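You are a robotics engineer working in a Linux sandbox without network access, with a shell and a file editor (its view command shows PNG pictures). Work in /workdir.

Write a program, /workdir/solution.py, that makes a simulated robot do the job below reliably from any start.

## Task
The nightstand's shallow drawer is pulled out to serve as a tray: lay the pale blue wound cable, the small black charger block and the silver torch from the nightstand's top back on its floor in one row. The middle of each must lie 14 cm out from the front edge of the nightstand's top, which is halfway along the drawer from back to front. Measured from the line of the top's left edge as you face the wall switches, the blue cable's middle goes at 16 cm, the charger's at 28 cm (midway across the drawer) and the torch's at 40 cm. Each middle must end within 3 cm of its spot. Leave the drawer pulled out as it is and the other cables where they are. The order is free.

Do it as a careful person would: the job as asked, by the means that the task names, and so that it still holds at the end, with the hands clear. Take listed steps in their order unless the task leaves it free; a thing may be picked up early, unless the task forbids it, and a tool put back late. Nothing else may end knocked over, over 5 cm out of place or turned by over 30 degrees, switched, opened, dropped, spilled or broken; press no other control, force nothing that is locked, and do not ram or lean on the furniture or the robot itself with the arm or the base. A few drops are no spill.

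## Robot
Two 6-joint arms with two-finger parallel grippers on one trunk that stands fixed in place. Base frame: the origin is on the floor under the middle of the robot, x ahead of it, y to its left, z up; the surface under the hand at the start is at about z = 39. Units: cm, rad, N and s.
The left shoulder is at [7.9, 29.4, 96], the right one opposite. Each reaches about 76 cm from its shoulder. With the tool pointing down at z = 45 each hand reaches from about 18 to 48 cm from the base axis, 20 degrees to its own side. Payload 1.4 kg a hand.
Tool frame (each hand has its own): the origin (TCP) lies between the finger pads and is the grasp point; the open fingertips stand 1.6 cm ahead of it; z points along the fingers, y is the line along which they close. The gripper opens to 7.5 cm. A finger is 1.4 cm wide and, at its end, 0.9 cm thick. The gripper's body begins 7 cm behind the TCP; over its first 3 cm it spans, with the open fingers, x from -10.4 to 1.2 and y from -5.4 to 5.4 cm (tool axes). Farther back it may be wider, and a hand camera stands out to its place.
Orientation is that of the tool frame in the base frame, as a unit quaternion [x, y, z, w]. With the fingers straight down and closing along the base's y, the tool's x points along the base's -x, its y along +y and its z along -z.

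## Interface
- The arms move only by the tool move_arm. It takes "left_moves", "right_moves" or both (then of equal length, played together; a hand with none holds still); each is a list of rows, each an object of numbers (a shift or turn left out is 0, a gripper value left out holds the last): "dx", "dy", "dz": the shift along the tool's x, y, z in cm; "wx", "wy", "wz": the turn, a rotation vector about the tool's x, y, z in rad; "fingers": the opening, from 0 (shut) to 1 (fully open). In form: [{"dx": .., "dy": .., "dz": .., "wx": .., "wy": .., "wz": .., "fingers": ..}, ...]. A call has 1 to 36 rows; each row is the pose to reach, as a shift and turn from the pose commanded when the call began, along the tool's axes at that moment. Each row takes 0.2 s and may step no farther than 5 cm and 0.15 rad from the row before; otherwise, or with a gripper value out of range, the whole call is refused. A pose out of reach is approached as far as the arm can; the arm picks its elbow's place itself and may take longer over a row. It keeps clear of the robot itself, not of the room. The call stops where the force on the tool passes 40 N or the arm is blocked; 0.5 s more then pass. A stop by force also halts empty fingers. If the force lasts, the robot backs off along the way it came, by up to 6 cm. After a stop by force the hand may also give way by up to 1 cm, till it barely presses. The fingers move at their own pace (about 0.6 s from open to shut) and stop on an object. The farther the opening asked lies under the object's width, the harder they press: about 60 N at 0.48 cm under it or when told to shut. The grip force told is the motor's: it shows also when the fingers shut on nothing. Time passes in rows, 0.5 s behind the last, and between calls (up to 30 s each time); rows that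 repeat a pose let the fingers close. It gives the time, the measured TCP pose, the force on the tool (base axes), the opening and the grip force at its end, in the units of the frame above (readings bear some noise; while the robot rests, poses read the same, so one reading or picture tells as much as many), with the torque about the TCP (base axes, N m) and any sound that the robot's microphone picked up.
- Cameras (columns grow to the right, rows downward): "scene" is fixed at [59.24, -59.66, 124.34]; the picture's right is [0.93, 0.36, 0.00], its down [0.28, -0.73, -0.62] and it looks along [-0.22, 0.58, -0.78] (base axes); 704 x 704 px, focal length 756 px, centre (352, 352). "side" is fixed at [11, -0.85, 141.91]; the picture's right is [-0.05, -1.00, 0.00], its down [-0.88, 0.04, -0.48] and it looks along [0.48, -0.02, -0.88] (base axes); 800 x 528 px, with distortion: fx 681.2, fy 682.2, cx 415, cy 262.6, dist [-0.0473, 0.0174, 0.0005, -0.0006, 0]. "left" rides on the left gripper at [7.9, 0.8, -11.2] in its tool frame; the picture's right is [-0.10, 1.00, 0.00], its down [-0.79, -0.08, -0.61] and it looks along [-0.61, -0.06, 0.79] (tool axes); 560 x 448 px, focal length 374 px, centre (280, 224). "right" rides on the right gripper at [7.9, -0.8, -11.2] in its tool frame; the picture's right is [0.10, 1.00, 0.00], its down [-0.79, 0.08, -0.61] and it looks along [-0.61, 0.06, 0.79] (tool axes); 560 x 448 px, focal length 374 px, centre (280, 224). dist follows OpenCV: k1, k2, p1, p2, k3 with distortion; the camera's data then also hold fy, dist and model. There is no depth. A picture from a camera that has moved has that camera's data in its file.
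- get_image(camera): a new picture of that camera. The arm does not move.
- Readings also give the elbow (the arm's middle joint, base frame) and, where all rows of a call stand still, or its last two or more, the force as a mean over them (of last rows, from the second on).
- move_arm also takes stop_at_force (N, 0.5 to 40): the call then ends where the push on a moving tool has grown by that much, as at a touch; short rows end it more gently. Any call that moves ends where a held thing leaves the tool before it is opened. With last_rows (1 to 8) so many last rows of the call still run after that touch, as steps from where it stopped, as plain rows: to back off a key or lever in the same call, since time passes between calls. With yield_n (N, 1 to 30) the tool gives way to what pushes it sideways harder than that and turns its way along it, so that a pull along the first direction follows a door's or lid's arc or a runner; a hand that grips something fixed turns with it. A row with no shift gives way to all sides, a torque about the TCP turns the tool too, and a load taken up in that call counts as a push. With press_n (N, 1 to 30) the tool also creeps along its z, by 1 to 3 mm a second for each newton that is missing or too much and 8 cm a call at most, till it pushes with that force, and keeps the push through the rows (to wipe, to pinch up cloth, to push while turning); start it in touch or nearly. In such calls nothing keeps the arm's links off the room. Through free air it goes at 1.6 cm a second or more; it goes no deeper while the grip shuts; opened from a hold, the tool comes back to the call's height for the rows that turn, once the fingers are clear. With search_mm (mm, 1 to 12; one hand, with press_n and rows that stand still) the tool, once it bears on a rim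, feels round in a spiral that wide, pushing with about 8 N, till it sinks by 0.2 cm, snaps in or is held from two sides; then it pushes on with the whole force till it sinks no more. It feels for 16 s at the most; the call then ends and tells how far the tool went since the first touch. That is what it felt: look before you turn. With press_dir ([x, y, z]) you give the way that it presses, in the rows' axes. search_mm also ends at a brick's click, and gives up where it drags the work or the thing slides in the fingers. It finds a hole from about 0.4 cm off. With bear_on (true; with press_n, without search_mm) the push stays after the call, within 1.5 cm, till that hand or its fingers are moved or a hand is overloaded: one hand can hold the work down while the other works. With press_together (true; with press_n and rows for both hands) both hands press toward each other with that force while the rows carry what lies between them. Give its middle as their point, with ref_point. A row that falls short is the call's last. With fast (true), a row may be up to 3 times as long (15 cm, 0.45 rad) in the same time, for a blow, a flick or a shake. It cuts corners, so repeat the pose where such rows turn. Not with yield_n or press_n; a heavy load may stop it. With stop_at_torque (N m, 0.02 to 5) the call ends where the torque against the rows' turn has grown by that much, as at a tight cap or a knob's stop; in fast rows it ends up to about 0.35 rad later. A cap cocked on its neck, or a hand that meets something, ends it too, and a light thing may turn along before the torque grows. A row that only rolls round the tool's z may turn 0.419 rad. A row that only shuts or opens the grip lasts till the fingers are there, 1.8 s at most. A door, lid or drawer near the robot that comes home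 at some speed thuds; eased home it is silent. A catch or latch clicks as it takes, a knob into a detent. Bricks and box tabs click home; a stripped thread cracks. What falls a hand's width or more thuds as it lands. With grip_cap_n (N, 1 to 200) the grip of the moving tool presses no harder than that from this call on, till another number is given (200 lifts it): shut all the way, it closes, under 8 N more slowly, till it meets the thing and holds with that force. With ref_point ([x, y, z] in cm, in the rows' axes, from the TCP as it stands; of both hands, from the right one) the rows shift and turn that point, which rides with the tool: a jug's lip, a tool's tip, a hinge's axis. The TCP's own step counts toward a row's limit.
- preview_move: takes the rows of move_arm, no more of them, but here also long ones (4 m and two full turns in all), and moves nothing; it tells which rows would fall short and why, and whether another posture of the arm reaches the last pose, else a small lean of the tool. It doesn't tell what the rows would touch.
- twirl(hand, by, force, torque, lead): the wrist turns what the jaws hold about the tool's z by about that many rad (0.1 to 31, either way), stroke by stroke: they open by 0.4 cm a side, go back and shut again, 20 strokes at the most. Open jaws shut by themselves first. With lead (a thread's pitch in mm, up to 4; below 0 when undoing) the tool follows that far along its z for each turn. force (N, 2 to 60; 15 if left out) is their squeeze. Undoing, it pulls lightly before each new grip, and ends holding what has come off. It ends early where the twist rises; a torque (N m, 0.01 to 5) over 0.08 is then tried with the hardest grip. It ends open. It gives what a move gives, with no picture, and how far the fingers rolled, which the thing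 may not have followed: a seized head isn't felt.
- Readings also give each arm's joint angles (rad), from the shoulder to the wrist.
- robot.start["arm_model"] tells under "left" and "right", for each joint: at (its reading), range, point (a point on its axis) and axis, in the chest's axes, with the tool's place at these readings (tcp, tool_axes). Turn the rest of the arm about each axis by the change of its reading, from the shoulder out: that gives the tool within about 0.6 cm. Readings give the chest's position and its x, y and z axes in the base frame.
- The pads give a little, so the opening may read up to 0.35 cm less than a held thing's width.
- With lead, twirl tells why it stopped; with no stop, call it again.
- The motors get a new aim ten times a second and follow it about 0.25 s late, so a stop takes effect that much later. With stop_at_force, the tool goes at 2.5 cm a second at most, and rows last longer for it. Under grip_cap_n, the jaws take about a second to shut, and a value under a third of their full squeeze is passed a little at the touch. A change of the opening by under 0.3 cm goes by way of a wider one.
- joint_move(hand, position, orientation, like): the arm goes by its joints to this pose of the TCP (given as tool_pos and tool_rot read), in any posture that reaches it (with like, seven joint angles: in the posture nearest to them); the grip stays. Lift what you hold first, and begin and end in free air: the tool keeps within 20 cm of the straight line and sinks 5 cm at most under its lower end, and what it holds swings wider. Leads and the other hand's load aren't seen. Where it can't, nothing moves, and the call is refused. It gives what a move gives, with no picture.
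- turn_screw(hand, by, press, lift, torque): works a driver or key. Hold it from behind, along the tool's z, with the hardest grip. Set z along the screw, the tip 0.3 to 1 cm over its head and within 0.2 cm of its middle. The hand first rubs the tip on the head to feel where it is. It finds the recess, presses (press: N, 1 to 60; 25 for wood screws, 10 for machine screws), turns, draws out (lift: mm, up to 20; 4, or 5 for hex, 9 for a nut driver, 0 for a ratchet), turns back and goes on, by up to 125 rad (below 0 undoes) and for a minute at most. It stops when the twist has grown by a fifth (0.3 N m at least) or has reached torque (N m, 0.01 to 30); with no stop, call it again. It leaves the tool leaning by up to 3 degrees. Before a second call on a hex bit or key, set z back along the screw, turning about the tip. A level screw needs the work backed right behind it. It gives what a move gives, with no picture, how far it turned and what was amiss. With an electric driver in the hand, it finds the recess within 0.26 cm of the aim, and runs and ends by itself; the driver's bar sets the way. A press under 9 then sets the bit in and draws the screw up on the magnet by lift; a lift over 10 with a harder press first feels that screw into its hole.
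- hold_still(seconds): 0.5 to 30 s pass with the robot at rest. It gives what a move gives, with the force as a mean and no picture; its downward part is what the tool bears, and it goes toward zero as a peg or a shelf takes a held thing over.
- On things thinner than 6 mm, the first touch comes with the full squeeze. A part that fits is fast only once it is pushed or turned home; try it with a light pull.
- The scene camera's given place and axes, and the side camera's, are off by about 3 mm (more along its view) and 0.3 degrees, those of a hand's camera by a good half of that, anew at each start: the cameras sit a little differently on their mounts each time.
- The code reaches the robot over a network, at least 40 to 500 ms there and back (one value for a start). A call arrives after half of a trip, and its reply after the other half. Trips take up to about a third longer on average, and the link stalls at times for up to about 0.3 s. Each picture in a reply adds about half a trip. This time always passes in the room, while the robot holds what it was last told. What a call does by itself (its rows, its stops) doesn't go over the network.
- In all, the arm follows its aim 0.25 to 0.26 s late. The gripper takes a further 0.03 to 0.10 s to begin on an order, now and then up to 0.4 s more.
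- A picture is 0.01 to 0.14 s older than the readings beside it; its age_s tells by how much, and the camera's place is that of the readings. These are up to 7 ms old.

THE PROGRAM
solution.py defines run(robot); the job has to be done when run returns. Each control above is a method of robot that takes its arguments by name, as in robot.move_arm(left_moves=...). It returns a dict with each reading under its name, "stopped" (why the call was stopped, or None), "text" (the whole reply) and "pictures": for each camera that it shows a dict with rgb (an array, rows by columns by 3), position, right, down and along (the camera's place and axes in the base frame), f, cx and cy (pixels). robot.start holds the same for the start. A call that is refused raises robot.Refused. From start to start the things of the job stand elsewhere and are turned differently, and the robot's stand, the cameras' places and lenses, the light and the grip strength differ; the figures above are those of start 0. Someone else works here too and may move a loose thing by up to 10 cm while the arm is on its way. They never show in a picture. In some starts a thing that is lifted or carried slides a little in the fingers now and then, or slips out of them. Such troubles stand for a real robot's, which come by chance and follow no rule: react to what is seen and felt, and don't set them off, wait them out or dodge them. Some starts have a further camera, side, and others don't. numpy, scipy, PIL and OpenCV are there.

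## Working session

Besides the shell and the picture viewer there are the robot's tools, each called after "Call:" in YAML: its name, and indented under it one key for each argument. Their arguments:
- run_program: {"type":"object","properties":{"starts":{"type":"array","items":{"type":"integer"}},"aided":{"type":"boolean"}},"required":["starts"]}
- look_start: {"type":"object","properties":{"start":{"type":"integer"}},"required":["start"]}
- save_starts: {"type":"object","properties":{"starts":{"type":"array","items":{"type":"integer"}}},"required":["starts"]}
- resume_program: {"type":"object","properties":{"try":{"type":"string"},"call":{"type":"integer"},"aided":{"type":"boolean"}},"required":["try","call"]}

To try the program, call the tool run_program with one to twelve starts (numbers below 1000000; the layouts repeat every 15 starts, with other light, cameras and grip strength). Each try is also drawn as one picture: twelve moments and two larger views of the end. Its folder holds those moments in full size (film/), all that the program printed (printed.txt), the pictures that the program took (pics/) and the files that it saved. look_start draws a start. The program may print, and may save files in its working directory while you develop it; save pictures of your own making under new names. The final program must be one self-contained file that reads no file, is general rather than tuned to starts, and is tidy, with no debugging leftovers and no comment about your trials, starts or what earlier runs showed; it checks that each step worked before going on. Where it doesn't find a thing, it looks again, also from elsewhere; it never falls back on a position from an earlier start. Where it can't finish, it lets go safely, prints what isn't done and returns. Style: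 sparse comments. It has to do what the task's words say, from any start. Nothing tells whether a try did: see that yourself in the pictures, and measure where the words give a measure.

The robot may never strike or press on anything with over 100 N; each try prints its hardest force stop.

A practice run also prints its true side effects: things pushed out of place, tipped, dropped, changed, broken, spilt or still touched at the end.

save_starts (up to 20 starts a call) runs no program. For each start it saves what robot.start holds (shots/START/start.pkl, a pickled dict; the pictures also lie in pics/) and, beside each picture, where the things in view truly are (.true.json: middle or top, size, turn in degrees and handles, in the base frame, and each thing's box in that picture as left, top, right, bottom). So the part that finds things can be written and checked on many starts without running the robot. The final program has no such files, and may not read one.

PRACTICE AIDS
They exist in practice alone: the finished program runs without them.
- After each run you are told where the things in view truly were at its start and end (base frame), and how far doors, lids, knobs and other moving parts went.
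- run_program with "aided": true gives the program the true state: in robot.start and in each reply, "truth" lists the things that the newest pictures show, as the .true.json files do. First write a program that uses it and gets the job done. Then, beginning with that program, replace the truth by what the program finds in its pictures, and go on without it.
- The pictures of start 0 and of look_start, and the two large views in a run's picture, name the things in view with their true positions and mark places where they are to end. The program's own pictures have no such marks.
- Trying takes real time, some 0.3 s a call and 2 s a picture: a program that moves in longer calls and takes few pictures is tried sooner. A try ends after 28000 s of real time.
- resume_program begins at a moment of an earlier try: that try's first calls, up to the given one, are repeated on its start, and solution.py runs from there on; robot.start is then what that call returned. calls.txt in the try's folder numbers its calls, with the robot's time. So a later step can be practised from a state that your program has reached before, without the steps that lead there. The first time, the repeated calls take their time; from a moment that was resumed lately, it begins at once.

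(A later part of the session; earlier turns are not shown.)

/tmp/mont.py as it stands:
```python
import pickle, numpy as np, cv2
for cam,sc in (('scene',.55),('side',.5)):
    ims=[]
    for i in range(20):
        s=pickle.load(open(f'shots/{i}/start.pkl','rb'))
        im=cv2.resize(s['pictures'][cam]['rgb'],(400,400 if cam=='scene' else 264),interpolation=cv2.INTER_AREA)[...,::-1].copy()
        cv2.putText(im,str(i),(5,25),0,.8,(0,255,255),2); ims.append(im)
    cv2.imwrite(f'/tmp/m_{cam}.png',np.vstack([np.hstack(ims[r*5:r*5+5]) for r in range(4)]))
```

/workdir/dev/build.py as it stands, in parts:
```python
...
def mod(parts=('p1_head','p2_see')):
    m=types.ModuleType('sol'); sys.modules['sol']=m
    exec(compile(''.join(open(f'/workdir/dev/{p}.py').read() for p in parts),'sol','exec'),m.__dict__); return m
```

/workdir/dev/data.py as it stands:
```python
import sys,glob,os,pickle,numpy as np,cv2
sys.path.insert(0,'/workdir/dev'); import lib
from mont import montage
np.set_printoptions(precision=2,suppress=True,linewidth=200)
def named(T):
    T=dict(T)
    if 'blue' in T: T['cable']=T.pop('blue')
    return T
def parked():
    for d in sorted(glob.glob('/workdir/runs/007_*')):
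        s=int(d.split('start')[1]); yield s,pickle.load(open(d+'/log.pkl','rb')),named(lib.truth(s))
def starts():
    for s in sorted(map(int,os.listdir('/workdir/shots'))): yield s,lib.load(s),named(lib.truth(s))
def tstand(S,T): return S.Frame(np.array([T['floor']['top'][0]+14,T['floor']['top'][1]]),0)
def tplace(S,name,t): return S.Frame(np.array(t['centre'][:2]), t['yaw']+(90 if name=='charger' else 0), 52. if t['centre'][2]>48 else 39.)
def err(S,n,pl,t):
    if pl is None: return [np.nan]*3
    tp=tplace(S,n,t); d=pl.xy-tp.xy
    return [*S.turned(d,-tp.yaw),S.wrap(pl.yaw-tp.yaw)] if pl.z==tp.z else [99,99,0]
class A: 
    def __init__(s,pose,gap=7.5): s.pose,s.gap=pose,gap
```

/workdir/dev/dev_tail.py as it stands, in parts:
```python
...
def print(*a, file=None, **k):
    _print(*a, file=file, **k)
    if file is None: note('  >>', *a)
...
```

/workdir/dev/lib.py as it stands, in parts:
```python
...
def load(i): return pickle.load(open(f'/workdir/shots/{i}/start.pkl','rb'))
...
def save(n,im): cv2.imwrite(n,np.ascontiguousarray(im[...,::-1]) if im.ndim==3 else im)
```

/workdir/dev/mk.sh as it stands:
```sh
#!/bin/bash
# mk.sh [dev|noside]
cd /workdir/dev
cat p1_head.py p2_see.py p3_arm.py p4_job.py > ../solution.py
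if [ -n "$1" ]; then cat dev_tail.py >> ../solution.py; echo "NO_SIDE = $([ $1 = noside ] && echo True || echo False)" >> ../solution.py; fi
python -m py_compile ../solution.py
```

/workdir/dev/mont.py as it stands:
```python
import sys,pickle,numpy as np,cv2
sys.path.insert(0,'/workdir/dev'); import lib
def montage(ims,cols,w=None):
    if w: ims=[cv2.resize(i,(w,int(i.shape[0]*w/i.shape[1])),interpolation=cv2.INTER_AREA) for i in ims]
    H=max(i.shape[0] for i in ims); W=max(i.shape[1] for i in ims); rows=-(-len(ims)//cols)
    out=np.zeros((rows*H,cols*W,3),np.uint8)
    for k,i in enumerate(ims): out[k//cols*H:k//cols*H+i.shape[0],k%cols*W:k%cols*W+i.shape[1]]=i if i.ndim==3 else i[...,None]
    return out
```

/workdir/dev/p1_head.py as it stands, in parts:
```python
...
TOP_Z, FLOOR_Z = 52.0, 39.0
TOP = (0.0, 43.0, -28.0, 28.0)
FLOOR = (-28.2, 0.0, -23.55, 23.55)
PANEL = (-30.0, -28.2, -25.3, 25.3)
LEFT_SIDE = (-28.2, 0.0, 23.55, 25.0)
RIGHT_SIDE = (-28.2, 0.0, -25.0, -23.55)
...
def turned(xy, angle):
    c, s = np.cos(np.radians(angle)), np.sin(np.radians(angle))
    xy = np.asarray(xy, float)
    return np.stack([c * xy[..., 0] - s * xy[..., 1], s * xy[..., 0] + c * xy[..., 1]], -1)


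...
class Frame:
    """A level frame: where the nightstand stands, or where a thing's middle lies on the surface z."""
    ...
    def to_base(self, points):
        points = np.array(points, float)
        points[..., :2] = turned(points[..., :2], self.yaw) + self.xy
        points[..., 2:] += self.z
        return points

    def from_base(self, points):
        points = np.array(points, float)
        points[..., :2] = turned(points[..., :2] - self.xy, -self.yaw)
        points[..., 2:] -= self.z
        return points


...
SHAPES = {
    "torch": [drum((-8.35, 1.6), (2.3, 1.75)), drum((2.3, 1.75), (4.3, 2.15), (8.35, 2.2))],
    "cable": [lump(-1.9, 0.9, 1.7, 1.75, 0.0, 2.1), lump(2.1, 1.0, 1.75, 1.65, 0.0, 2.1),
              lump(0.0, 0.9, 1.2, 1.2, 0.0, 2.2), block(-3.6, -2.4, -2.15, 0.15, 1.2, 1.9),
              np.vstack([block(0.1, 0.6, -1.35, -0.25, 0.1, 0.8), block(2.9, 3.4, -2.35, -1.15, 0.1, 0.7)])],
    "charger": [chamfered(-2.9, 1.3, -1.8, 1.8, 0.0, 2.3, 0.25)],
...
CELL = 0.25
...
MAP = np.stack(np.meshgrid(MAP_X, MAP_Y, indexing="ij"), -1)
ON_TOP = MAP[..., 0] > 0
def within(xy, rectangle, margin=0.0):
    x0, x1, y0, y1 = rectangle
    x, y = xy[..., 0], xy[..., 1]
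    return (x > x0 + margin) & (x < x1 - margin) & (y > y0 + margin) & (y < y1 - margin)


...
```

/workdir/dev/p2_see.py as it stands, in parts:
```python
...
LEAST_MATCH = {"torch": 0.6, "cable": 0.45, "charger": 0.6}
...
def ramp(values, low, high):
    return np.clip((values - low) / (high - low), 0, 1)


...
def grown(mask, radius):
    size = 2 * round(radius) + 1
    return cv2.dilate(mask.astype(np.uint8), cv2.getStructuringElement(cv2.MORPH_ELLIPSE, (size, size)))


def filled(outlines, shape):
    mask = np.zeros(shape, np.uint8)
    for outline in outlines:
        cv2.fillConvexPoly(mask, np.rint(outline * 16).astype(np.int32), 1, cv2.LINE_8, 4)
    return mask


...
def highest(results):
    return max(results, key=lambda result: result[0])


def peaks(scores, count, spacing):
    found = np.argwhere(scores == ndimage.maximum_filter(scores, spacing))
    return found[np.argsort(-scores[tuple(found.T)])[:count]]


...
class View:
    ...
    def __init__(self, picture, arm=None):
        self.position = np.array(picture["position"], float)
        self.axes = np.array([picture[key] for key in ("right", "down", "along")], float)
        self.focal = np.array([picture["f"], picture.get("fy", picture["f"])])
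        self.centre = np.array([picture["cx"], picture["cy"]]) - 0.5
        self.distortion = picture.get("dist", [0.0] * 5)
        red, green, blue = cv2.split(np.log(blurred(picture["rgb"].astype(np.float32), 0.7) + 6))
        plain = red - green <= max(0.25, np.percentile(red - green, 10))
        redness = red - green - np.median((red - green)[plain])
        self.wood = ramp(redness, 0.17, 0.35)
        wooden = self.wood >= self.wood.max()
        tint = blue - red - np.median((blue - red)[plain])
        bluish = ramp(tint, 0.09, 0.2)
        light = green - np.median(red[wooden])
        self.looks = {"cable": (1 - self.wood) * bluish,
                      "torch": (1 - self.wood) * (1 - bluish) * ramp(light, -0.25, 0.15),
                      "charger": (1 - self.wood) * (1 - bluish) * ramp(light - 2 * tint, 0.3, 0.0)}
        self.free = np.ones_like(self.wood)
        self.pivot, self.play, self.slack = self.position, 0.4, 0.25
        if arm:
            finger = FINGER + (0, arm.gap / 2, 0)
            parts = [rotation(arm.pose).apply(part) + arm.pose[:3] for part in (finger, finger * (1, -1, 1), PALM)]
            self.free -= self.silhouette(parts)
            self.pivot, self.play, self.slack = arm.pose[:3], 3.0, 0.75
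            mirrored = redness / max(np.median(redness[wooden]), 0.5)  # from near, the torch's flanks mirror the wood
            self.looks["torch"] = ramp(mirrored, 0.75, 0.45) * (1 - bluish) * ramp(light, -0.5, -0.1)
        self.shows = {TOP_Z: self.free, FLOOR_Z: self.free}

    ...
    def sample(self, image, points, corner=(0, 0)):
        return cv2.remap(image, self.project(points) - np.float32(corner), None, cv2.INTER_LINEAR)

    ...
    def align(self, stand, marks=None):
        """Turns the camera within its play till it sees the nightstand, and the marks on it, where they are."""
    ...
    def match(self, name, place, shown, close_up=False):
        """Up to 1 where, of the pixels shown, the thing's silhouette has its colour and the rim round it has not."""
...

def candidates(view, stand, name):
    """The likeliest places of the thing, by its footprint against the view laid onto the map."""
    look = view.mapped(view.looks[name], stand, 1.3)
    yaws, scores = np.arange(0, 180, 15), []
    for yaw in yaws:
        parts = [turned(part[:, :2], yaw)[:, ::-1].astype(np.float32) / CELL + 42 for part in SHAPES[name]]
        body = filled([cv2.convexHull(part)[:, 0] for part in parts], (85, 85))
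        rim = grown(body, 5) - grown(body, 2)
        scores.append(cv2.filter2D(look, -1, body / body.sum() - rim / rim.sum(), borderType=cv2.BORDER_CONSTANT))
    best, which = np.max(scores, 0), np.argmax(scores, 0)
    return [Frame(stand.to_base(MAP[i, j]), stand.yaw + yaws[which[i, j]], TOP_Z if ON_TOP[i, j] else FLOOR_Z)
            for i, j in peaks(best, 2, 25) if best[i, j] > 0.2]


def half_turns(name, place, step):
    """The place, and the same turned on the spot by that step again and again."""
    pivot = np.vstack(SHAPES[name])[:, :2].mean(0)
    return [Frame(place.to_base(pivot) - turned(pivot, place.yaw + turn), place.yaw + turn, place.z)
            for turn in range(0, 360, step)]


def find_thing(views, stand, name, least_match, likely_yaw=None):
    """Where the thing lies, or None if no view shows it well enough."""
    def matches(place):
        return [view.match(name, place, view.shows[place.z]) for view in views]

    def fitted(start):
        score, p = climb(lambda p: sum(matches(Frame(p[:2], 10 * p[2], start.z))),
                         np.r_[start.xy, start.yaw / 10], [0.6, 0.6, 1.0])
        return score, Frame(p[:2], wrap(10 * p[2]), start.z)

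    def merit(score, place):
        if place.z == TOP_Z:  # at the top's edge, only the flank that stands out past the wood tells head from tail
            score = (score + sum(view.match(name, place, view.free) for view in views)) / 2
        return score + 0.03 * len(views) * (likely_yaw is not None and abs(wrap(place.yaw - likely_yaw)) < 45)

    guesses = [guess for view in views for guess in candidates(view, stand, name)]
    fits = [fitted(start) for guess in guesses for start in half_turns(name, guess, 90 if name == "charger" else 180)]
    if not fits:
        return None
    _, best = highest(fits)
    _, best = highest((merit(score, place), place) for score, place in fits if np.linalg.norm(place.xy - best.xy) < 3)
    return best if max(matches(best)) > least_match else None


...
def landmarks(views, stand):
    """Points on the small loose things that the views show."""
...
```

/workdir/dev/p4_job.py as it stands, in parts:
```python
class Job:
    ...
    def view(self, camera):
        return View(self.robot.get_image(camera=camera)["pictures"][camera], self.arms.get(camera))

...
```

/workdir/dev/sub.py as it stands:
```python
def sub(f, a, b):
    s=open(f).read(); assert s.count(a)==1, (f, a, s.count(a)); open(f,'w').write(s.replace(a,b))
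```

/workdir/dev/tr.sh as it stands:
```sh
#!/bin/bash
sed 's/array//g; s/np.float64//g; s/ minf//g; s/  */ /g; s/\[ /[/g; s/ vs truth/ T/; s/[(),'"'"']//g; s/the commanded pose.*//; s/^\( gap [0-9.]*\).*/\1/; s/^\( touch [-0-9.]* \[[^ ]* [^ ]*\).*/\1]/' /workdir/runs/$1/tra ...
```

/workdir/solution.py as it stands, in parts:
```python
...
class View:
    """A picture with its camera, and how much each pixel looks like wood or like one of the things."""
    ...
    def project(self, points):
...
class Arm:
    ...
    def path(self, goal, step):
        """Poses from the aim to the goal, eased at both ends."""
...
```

```bash
cd /workdir; dev/mk.sh; for s in 61200 61201 61203 61204 61208 50023; do echo "== $s"; grep -A3 -E "DROP" runs/047_start$s/trace.txt | grep -E "DROP|LANDED|plan" | sed 's/array//g; s/np.float64//g; s/  */ /g' | cut -c1-130; done; dev/tr.sh 047_start61201 | sed -n '1,14p' | cut -c1-250; dev/tr.sh 047_start50023 | cut -c1-170 | grep -v "^ plan c" | head -24
python - <<'EOF'
import pickle,numpy as np,cv2,sys
sys.path.insert(0,'/workdir')
import solution as S
from PIL import Image
tiles=[]
for s in (61201,61203,61204,61208,50023,61200):
    L=pickle.load(open(f'/workdir/runs/047_start{s}/log.pkl','rb'))
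    e=[e for e in L if e['cam']=='side'][-1]
    f=e['truth']['floor']['top']; v=S.View(e['pic']); c=v.project(np.array([[f[0]+8,f[1],44.]]))[0].astype(int)
    im=cv2.copyMakeBorder((255*(e['pic']['rgb']/255.)**.65).astype(np.uint8),220,220,220,220,0)
    tiles.append(im[c[1]+40:c[1]+400,c[0]:c[0]+440])
Image.fromarray(np.vstack([np.hstack(tiles[:3]),np.hstack(tiles[3:])])).save('/tmp/ends.png')
EOF
```

```text
== 61200
 DROP torch at -1.3
 LANDED torch [-10.3 1.8 41.2] 72.0 0 [39.0, 43.4]
 plan torch ('r', ([35.4, -6.8, 40.9, 72.2, 4. , 0. ]), 6.6, ([ 30. , -18.5, 40.9, 22.2]), 5)
 DROP cable at 2.2
 LANDED cable [ 2.1 15.2 52.9] -82.0 10 [51.3, 54.5]
 plan cable ('l', ([ 49.1, 10.2, 54.2, -81.6, 4. , 4. ]), 7.4, ([ 33. , 7.6, 41.2, -81.6]), 1)
 DROP charger at 1.8
 LANDED charger [ 2.4 7.2 53.1] -94.0 90 [52.0, 54.3]
 plan charger ('r', ([47.8, 1.5, 54. , -7.1, 24. , 0. ]), 6.8, ([31.8, -6.7, 41. , 52.9]), 2)
== 61201
 DROP torch at -5.4
 LANDED torch [-24.6 -4.4 41.2] 95.0 36 [38.0, 44.3]
 DROP cable at -0.3
 LANDED cable [ 1.1 16.9 39.9] 45.0 176 [38.6, 41.2]
 DROP charger at -0.7
 LANDED charger [ 1.6 7. 53.1] -98.0 90 [52.0, 54.3]
== 61203
 DROP torch at -2.0
 LANDED torch [-12.6 -10.8 41. ] 176.0 72 [38.0, 44.1]
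 plan torch ('r', ([36.7, -9.9, 41. , -6.5, 20. , 0. ]), 6.6, ([ 35.1, -11. , 41. , 3.5]), 1)
 DROP cable at 1.8
 LANDED cable [ 3. 15.4 52.9] 34.0 10 [51.3, 54.5]
 plan cable ('l', ([49.4, 16.5, 54.2, 32.3, 4. , 4. ]), 7.4, ([32.2, 13.1, 41.2, 12.3]), 1)
 DROP charger at 1.7
 LANDED charger [ 3.4 8.7 53.1] -75.0 90 [52.0, 54.3]
 plan charger ('l', ([49.6, 9.6, 54. , 17.5, 12. , 0. ]), 6.8, ([ 32.1, 1.8, 41. , -42.5]), 1)
== 61204
 DROP torch at -4.9
 LANDED torch [-10.7 -16. 42.3] -142.0 76 [38.4, 46.2]
 DROP charger at 1.1
 LANDED charger [ 4.4 5.3 53.1] -118.0 90 [52.0, 54.3]
 plan cable ('l', ([ 57.4, 18.9, 54.3, -40.9, 24. , -4. ]), 7.5, ([38.9, 12.2, 41.3, 39.1]), 10)
 DROP cable at -0.1
 LANDED cable [ 1.2 21.6 52.9] 174.0 10 [51.3, 54.5]
 plan cable ('l', ([53.4, 21.2, 54.3, -6. , 12. , -4. ]), 7.4, ([ 38. , 11.8, 41.3, -16. ]), 0)
== 61208
 DROP torch at -7.8
 LANDED torch [-19.7 2.9 40.6] 69.0 143 [36.6, 44.5]
 plan torch ('l', ([ 26.9, 6.2, 41.4, -106.5, 12. , -7. ]), 5.8, ([34. , -5.1, 41.4, 33.5]), 15)
 DROP cable at -1.9
 LANDED cable [-11. 9.8 39.9] -46.0 10 [38.3, 41.5]
 plan cable ('l', ([ 35.6, 16. , 41.3, -47.7, 12. , 4. ]), 7.4, ([ 32.7, 18.2, 41.3, -47.7]), 0)
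 DROP charger at 1.7
 LANDED charger [ 5.4 6.8 53.1] -89.0 90 [52.0, 54.3]
 plan charger ('l', ([52.6, 12. , 54. , 1.3, 16. , 0. ]), 6.8, ([ 33.2, 5. , 41. , -28.7]), 1)
== 50023
 DROP torch at -0.5
 LANDED torch [-21.2 10.5 40.5] 59.0 174 [37.4, 43.7]
 plan torch None
 DROP charger at -1.5
 LANDED charger [ 5.8 6. 53.1] -122.0 90 [52.0, 54.3]
 plan torch None
 DROP cable at 2.7
 LANDED cable [-12.4 11.4 39.9] 88.0 10 [38.3, 41.5]
 plan torch None

#2 survey torch [63.2 -23. ]1 e0.2/1 cable [50. 16.6]13 e0.2/0 charg [51.7 7.3]0 e0.3/0 D [33.0 0.0 39.0]
 plan torch r [60.3 -23.1 54.  0.9 28.  0. ] 6.6 [31.6 -8.2 41.  50.9] 11 #3 sight None T None;
 >> The torch does not lie as the survey showed.
#5 survey torch [56.3 -17.7]15 e0.2/2 cable [50. 16.6]14 e0.2/1 charg [51.7 7.3]-0 e0.3/-0 D [33.0 0.0 39.0]
 plan torch r [53.5 -18.5 54.  15.  12.  0. ] 6.6 [30.7 -12.  41.  45. ] 7 #6 sight [-0.  -0.5] -3 -0.2 T [-0.2 -0.4] -1; #7 sight [0.2 0.1] 0 -0.3 T [-0.  -0.3] -1; touch -0.36 [-0. 0.1]; gap 2.91; carry 2.91 z 56; carry 2.91 z 60;
 DROP torch at -5.4
#9 survey torch None cable [50. 16.7]12 e0.3/-1 charg [51.6 7.3]-1 e0.3/-1 D [33.0 0.0 39.0]
 LANDED torch [-24.6 -4.4 41.2] 95.0 36 [38.0 44.3]
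#15 surveyT torch [58.6 -5.1]-138 e36.6/127 cable [50.1 16.6]12 e0.2/-1 charg [51.7 7.1]1 e0.1/1 D [33.0 0.0 39.0]
 plan torch r [60.2 -3.7 53.9 42.  44.  0. ] 5.8 [35.2 -10.8 40.9 32. ] 14
 plan cable l [49.  16.8 54.2 11.6 4.  4. ] 7.4 [31.7 12.3 41.2 11.6] 0
 plan charger l [50.3 7.1 54.  1.3 16.  0. ] 6.8 [31.8 1.1 41.  -48.7] 1 #16 sight None T None;
 >> The torch does not lie as the survey showed.

#2 survey torch [68.5 -25.7]1 e0.5/1 cable [55. 14.7]-178 e0.2/2 charg [56.6 2.3]-2 e0.3/-2 D [38.0 -5.0 39.0]
 plan torch r [65.6 -25.7 53.9 0.8 44.  0. ] 6.6 [36.5 -11.4 40.9 60.8] 14 #3 sight [0.4 -0.7] 2 0.4 T [-0.1 -0.6] 3; #4 sight [-0.2 -0. ] 0 0.4 T [-0.3 -0.7] 3; touch 0.
 DROP torch at -0.5
#6 survey torch [30.7 5.8]60 m23.8 e0.2/1 cable [55. 14.7]-179 e0.2/1 charg [56.6 2.2]-1 e0.2/-1 D [38.0 -5.0 39.0]
 LANDED torch [-21.2 10.5 40.5] 59.0 174 [37.4 43.7]
 plan torch None
#12 surveyT torch [30.6 6. ]56 m24.0 e0.4/-3 cable [55.2 14.7]178 e0.2/-2 charg [56.7 2.2]-3 e0.2/-3 D [38.0 -5.0 39.0]
 plan torch None
 DROP charger at -1.5
#16 survey torch [30.7 5.8]60 m23.8 e0.2/1 cable [55. 14.8]-179 e0.2/1 charg [57.5 1.4]-32 e0.3/0 D [38.0 -5.0 39.0]
 LANDED charger [5.8 6. 53.1] -122.0 90 [52.0 54.3]
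 plan torch None
#22 surveyT torch [30.6 6.1]57 m24.1 e0.5/-2 cable [55.1 14.8]178 e0.2/-2 charg [57.8 1.4]-31 e0.2/1 D [38.0 -5.0 39.0]
 plan torch None
#26 survey torch [30.6 5.6]60 m23.6 e0.1/1 cable [54.9 14.7]-178 e0.2/2 charg [37.8 -4.5]-54 m0.3 e0.4/4 D [38.0 -5.0 39.0]
 plan torch None
#32 surveyT torch [30.5 5.9]57 m24.0 e0.4/-2 cable [55.1 14.8]179 e0.2/-1 charg [37.8 -4.5]-60 m0.4 e0.5/-2 D [38.0 -5.0 39.0]
 plan torch None
 DROP cable at 2.7
#36 survey torch [30.7 6. ]59 m23.9 e0.4/-0 cable [39.3 6.8]86 m1.5 e0.3/-2 charg [37.9 -4.4]-54 m0.4 e0.5/4 D [38.0 -5.0 39.0]
 LANDED cable [-12.4 11.4 39.9] 88.0 10 [38.3 41.5]
 plan torch None
#42 surveyT torch [30.5 5.9]57 m23.9 e0.4/-2 cable [39.3 6.8]86 m1.5 e0.3/-2 charg [37.9 -4.5]-59 m0.4 e0.4/-1 D [38.0 -5.0 39.0]
```

View /tmp/ends.png

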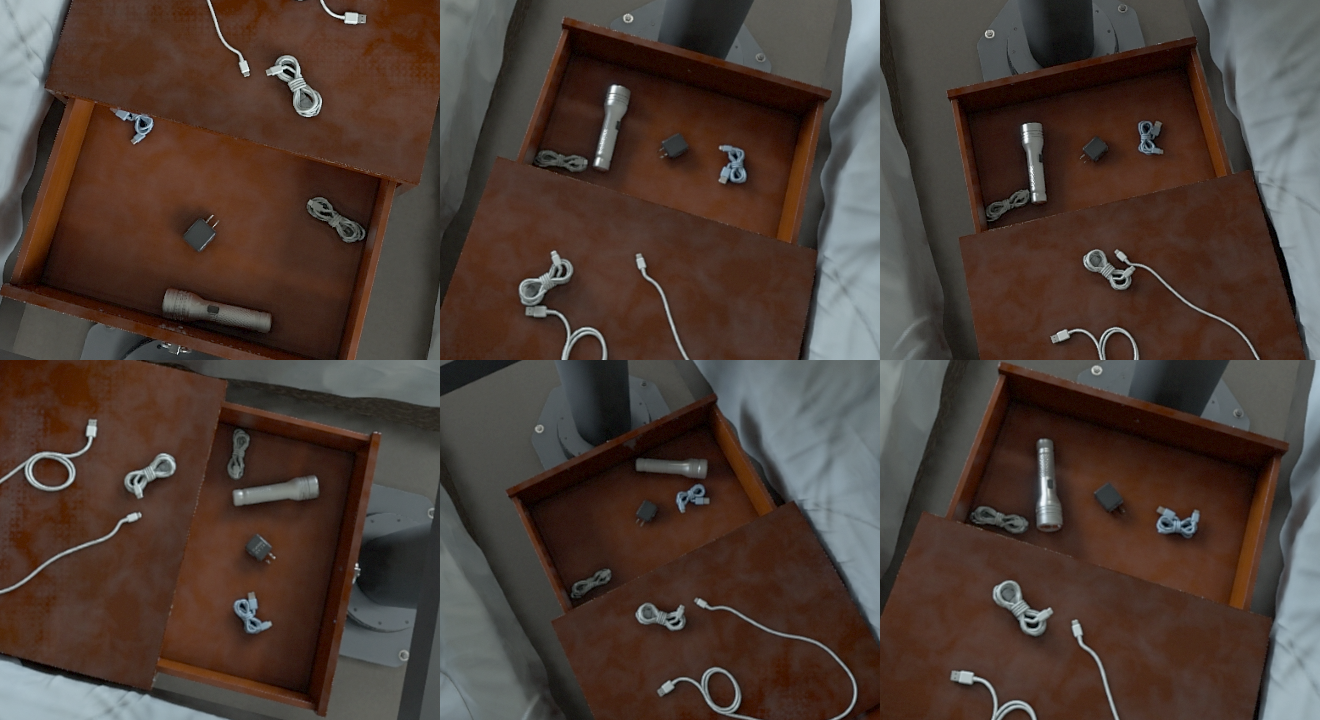

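```bash
cd /workdir/dev; cat tplan.py build.py; time python tdrop.py 120 torch,cable,charger
```

```text
from data import *
import build,time,cv2,sys; S=build.mod(); 
def footprint(stand, name, place):
    mask = np.zeros(S.ON_TOP.shape, np.uint8)
    for part in S.SHAPES[name]:
        i, j = S.cells(stand.from_base(place.to_base(part)))
        cv2.fillConvexPoly(mask, cv2.convexHull(np.c_[j, i].astype(np.int32)), 1)
    return cv2.dilate(mask,np.ones((3,3),np.uint8)) > 0
def scene(i):
    T=named(lib.truth(i)); stand=tstand(S,T)
    other=np.zeros(S.ON_TOP.shape,bool)
    T['dark']=dict(centre=[*stand.to_base([-5.2,-17.9]),40.1],size=[10.2,3.5,2.2],yaw=-90)
    for n in ('white','dark','small plug','wide plug'):
        if n in T:
            t=T[n]; S.SHAPES['_']=[S.lump(0,0,t['size'][0]/2,t['size'][1]/2,0,1)]; other|=footprint(stand,'_',tplace(S,n,t)); del S.SHAPES['_']
    return stand,other,{n:tplace(S,n,T[n]) for n in S.SHAPES}
def solve(stand,other,P,name,out):
    for k in range(4):
        place=P[name]; m=other.copy()
        for n in P:
            if n!=name: m|=footprint(stand,n,P[n])
        room=S.Room(stand,m); p=S.plan(room,name,place,[])
        if p is None: out.append(f'{name[:5]} NO PLAN'); return False
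        g,rel=p.grasp,p.release; turn=S.wrap(rel[3]-g.pose[3]); xy=rel[:2]-S.turned(g.pose[:2]-g.held.xy,turn)
        P[name]=S.Frame(xy,g.held.yaw+turn,52. if rel[2]>50 else 39.); off=xy-S.spot(stand,name)
        out.append(f"{name[:3]} {g.hand[0]} h{g.pose[3]:.0f} t{g.pose[4]:.0f} l{g.pose[5]:.0f} sq{g.held.yaw-place.yaw:.0f} g{g.gap:.1f} c{g.cost:.0f}+{p.cost-g.cost:.0f} m{S.reach_margin(g.hand,rel[None])[0]:.1f} y{S.wrap(P[name].yaw):.0f}"+(f" off{off.round()}" if np.linalg.norm(off)>1.2 else ''))
        if np.linalg.norm(off)<1.2: return True
    return False
if __name__=='__main__':
  for i in range(15):
    stand,other,P=scene(i); out=[]
    for name in ('torch','charger','cable'): solve(stand,other,P,name,out)
    print(i,stand.xy,' | '.join(out))
import types,sys
def mod(parts=('p1_head','p2_see')):
    m=types.ModuleType('sol'); sys.modules['sol']=m
    exec(compile(''.join(open(f'/workdir/dev/{p}.py').read() for p in parts),'sol','exec'),m.__dict__); return m
torch 0.9416666666666667
cable 0.8166666666666667
charger 0.8833333333333333
real	3m10.064s
user	6m2.815s
sys	0m10.039s
```

View /tmp/a.png

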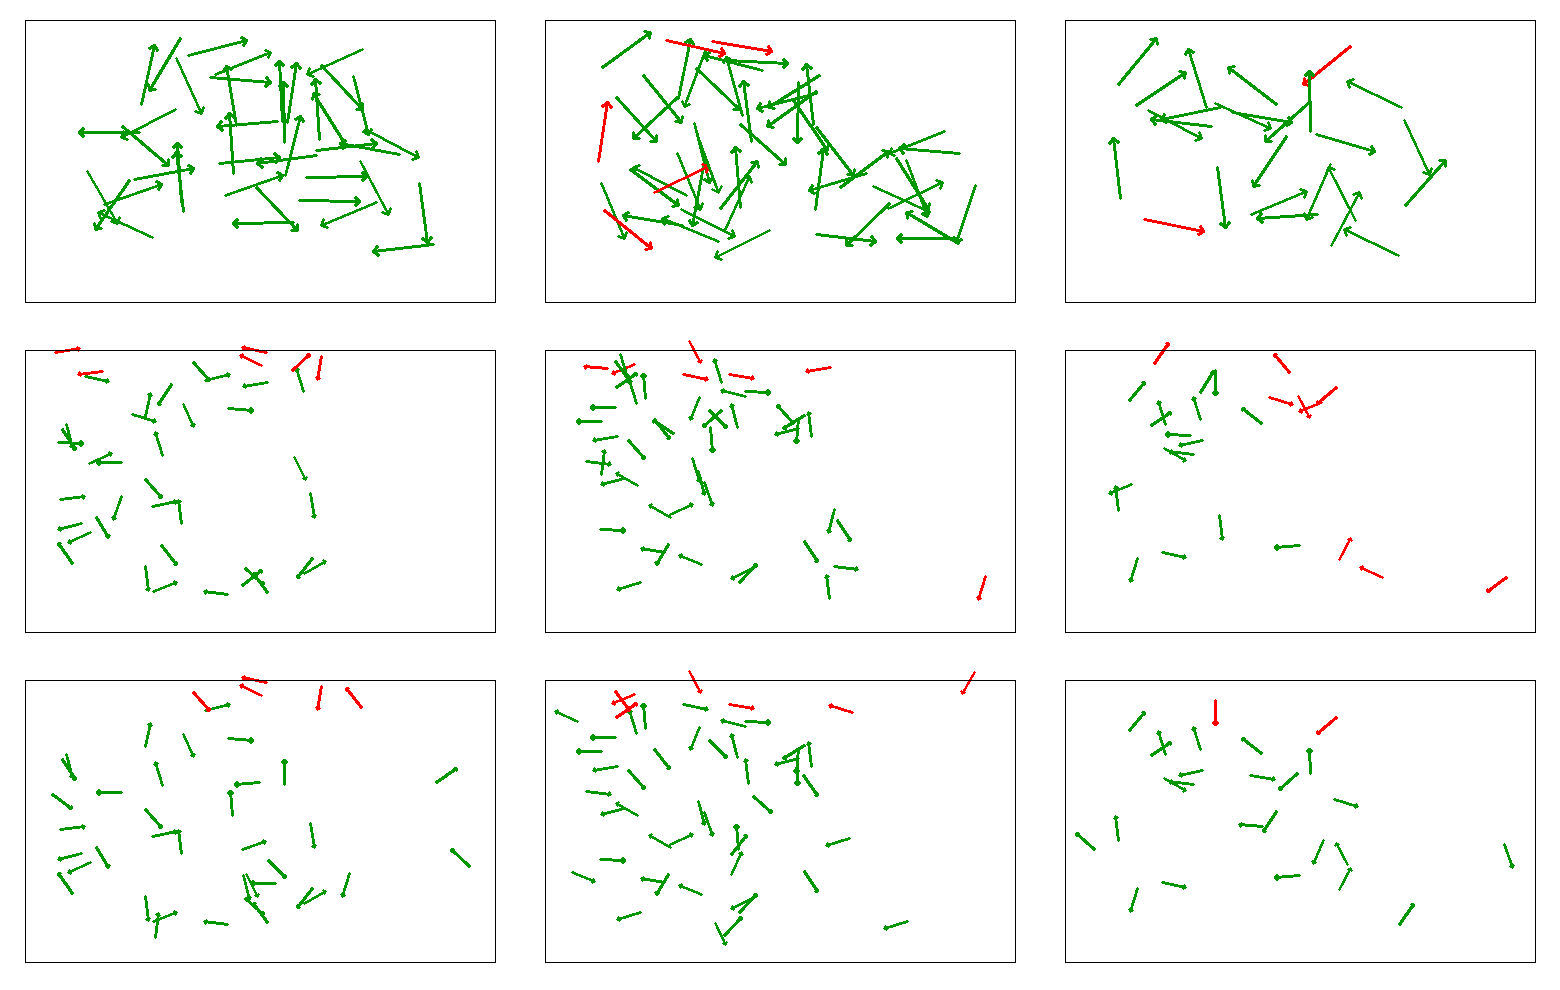

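```bash
cd /workdir/dev; cat > t_shadow.py <<'EOF'
from data import *
import build; S=build.mod()
from PIL import Image
L=pickle.load(open('/workdir/runs/047_start61201/log.pkl','rb'))[-6:]
T=L[-1]['truth']; st=tstand(S,T); rows=[]
V=[S.View(e['pic'],A(e['poses'][e['cam']],e['gaps'][e['cam']]) if e['cam'] in S.HANDS else None) for e in L]
for v in V[:2]: v.align(st)
marks=S.landmarks(V[:2],st)
for v in V[2:]: v.align(st,marks)
for n in ('torch','cable'):
    p=tplace(S,n,T[n]); row=[];row2=[]
    print(n,np.round([v.match(n,p,v.shows[p.z]) for v in V],2), S.find_thing(V,st,n,0.))
    for v,e in zip(V,L):
        c=np.clip(v.project(p.to_base([[0,0,1]]))[0].astype(int),0,np.array(v.wood.shape[::-1]))
        im=(255*(e['pic']['rgb']/255.)**.6).astype(np.uint8)
        lk=(np.dstack([v.wood*.6,v.looks[n],v.shows[39.]*.5])*255).astype(np.uint8)
        for a,r in ((im,row),(lk,row2)):
            a=cv2.copyMakeBorder(a,80,80,80,80,0); r.append(cv2.resize(a[c[1]:c[1]+160,c[0]:c[0]+160],(220,220)))
    rows+=[np.hstack(row),np.hstack(row2)]
Image.fromarray(np.vstack(rows)).save('/tmp/a.png')
EOF
python t_shadow.py
```

```text
torch [0.42 0.41 0.64 0.   0.   0.  ] Frame(xy=array([58.68, -5.43]), yaw=np.float64(-138.5679669902553), z=52.0)
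cable [0.   0.16 0.16 0.19 0.39 0.2 ] None
```

View /tmp/a.png

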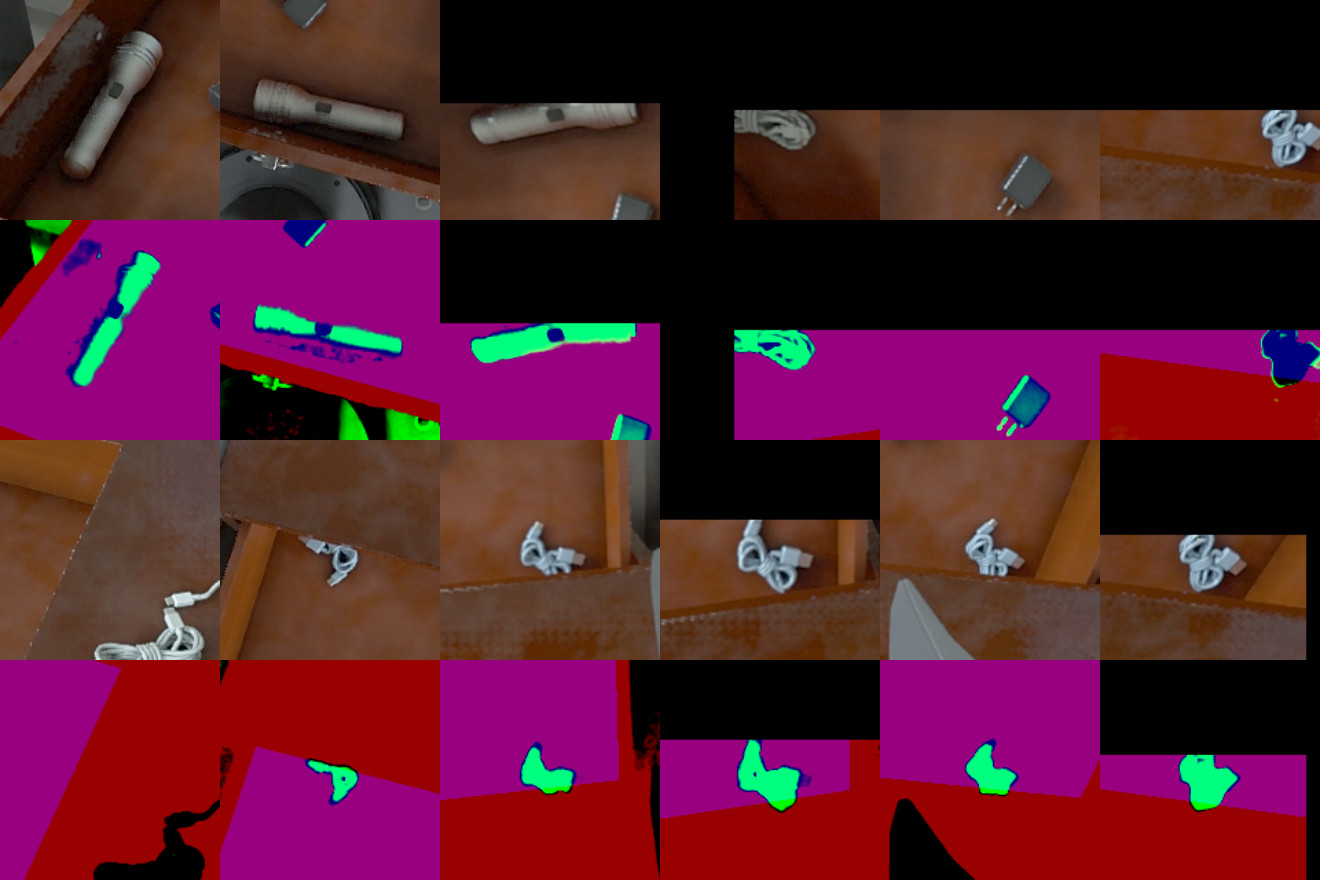

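```bash
cd /workdir/dev; ls /workdir/runs/*/log.pkl | sed 's/.*runs.//; s/_start.*//' | uniq -c | tr '\n' ' '; echo; python - <<'EOF'
from sub import sub
f='p2_see.py'
sub(f,'''        light = green - np.median(red[wooden])
''','''        light = green - np.median(red[wooden])
        shade = np.minimum(ndimage.uniform_filter((red - np.median(red[wooden])) * wooden, 41)
                           / (ndimage.uniform_filter(wooden * 1.0, 41) + 0.01), 0).astype(np.float32)
''')
sub(f,'(1 - bluish) * ramp(light, -0.25, 0.15),','(1 - bluish) * ramp(light - shade, -0.25, 0.15),')
sub(f,'(1 - bluish) * ramp(light, -0.5, -0.1)','(1 - bluish) * ramp(light - shade, -0.5, -0.1)')
s=open(f).read()
a=s.index('def candidates('); b=s.index('def half_turns(')
s=s[:a]+'''def candidates(view, stand, name):
    """The likeliest places of the thing, by its footprint against the view laid onto the top and onto the floor."""
    yaws, kernels, found = np.arange(0, 180, 15), [], []
    for yaw in yaws:
        parts = [turned(part[:, :2], yaw)[:, ::-1].astype(np.float32) / CELL + 42 for part in SHAPES[name]]
        body = filled([cv2.convexHull(part)[:, 0] for part in parts], (85, 85))
        rim = grown(body, 5) - grown(body, 2)
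        kernels.append(body / body.sum() - rim / rim.sum())
    for level, ground in ((TOP_Z, TOP), (FLOOR_Z, WHOLE_FLOOR)):
        points = stand.to_base(np.dstack([MAP, np.full(ON_TOP.shape, level + 1.3)]))
        look = view.sample(view.looks[name] * view.shows[level], points) * within(MAP, ground)
        scores = [cv2.filter2D(look, -1, kernel, borderType=cv2.BORDER_CONSTANT) for kernel in kernels]
        best, which = np.max(scores, 0), np.argmax(scores, 0)
        found += [(best[i, j], Frame(stand.to_base(MAP[i, j]), stand.yaw + yaws[which[i, j]], level))
                  for i, j in peaks(best, 2, 25)]
    return [place for score, place in sorted(found, key=lambda guess: -guess[0])[:2] if score > 0.2]


'''+s[b:]
open(f,'w').write(s)
sub(f,'''    _, best = highest(fits)
''','''    best = max((place for _, place in fits), key=lambda place: sum(sorted(matches(place))[-2:]))
''')
sub(f,'''for score, place in fits if np.linalg.norm(place.xy - best.xy) < 3)''','''for score, place in fits
                      if place.z == best.z and np.linalg.norm(place.xy - best.xy) < 3)''')
sub('p1_head.py','''FLOOR = (-28.2, 0.0, -23.55, 23.55)
''','''FLOOR = (-28.2, 0.0, -23.55, 23.55)
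WHOLE_FLOOR = (-28.2, 6.0, -23.55, 23.55)  # with the part under the top
''')
EOF
cat > t_surv.py <<'EOF'
from data import *
import build
from multiprocessing import Pool
MODS={'old':build.mod(('old/v3/p1_head','old/v3/p2_see')),'new':build.mod()}
def surveys(L):
    k=0
    while k<len(L):
        if L[k]['cam']=='scene':
            g=[L[k]]; k+=1
            while k<len(L) and L[k]['cam']!='scene' and 'name' not in L[k]: g.append(L[k]); k+=1
            yield g
        else: k+=1
def one(f):
    L=pickle.load(open(f,'rb')); out=[]; last=None
    for k,g in enumerate(surveys(L)):
        T=g[-1]['truth']; key=(len(g),str([T.get(n,{}).get('centre') for n in ('torch','cable','charger')]))
        if key==last or 'floor' not in T: continue
        last=key
        sets=[g]+([[e for e in g if e['cam']!='side']] if len(g)>4 and g[1]['cam']=='side' else [])
        for gg in sets:
          for tag,S in MODS.items():
            st=tstand(S,T)
            fx=[S.View(e['pic']).align(st) for e in gg if e['cam'] not in S.HANDS]; marks=S.landmarks(fx,st)
            V=fx+[S.View(e['pic'],A(e['poses'][e['cam']],e['gaps'][e['cam']])).align(st,marks) for e in gg if e['cam'] in S.HANDS]
            for n,l in S.LEAST_MATCH.items():
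                if n in T:
                    p=S.find_thing(V,st,n,l-.1*(len(V)>2))
                    out.append((f.split('/')[-2],k,len(V),n,tag,np.array(err(S,n,p,T[n])),st.from_base(T[n]['centre'])))
    return out
if __name__=='__main__':
    fs=sorted(sum([glob.glob(f'/workdir/runs/{p}*/log.pkl') for p in sys.argv[1:]],[]))
    with Pool(2) as P: R=sum(P.map(one,fs,1),[])
    D={}
    for r in R: D.setdefault(r[:4],{})[r[4]]=r[5]; D[r[:4]]['at']=r[6]
    kind=lambda e:'none' if np.isnan(e[0]) else 'wrong' if np.hypot(*e[:2])>1.6 else 'turned' if abs(e[2])>25 else 'ok'
    from collections import Counter
    for tag in MODS:
        print(tag,sorted(Counter((k[3],kind(d[tag])) for k,d in D.items()).items()))
        print('  torch rms',np.sqrt(np.mean([d[tag]**2 for k,d in D.items() if k[3]=='torch' and kind(d[tag])=='ok'],0)))
    for k,d in D.items():
        if kind(d['new'])!='ok' and (k[2]>2 or kind(d['new'])!='none' or kind(d['old'])=='ok'): print(k,d['at'],d['old'],d['new'])
EOF
timeout 570 python t_surv.py 046 047
```

```text
      1 003       1 004      12 007       2 008       3 011       5 015       6 016       3 019       8 022       6 023       5 034       1 039       1 040       3 041       2 045       5 046       6 047 
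old [(('cable', 'none'), 9), (('cable', 'ok'), 86), (('cable', 'turned'), 4), (('charger', 'ok'), 96), (('charger', 'turned'), 2), (('charger', 'wrong'), 1), (('torch', 'none'), 5), (('torch', 'ok'), 84), (('torch', 'turned'), 2), (('torch', 'wrong'), 8)]
  torch rms [0.21 0.27 1.54]
new [(('cable', 'ok'), 92), (('cable', 'turned'), 7), (('charger', 'ok'), 96), (('charger', 'turned'), 2), (('charger', 'wrong'), 1), (('torch', 'ok'), 96), (('torch', 'turned'), 3)]
  torch rms [0.24 0.26 1.41]
('046_start61210', 5, 2, 'cable') [-2.3 12.2 39.9] [ 0.47 -1.48 25.16] [ 0.47 -1.48 25.16]
('046_start61210', 6, 6, 'cable') [-2.3 12.2 39.9] [  -0.3    -0.05 -171.1 ] [  -0.3    -0.05 -171.1 ]
('046_start61210', 7, 2, 'cable') [-2.3 12.2 39.9] [  -0.01   -0.14 -172.87] [   0.06   -0.05 -173.68]
('046_start61210', 9, 6, 'cable') [-2.3 12.2 39.9] [  -0.32   -0.09 -169.86] [  -0.34   -0.08 -171.25]
('046_start61212', 4, 2, 'charger') [-14.5   0.6  40.1] [  -1.71    0.05 -173.47] [  -1.71    0.05 -173.47]
('047_start61201', 8, 2, 'cable') [ 0.8 17.  39.9] [nan nan nan] [  -0.66    0.26 -157.17]
('047_start61201', 10, 2, 'cable') [ 0.8 17.  39.9] [nan nan nan] [  -0.88    0.2  -156.98]
('047_start61201', 12, 2, 'cable') [ 0.8 17.  39.9] [nan nan nan] [  -0.78    0.29 -161.75]
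('047_start61204', 2, 2, 'torch') [-10.5 -15.8  42.3] [nan nan nan] [  0.83  -0.41 173.74]
('047_start61204', 3, 6, 'torch') [-10.5 -15.8  42.3] [  0.06   0.33 171.65] [  0.18   0.23 170.21]
('047_start61204', 3, 5, 'torch') [-10.5 -15.8  42.3] [  0.15   0.95 177.48] [  0.13   0.14 169.79]
('047_start61208', 7, 2, 'charger') [ 5.5  6.8 53.1] [  -0.19    0.13 -179.68] [  -0.19    0.13 -179.68]
('047_start61208', 8, 2, 'charger') [-13.8  -0.3  40.1] [  -0.06    0.05 -177.44] [  -0.06    0.05 -177.44]
```

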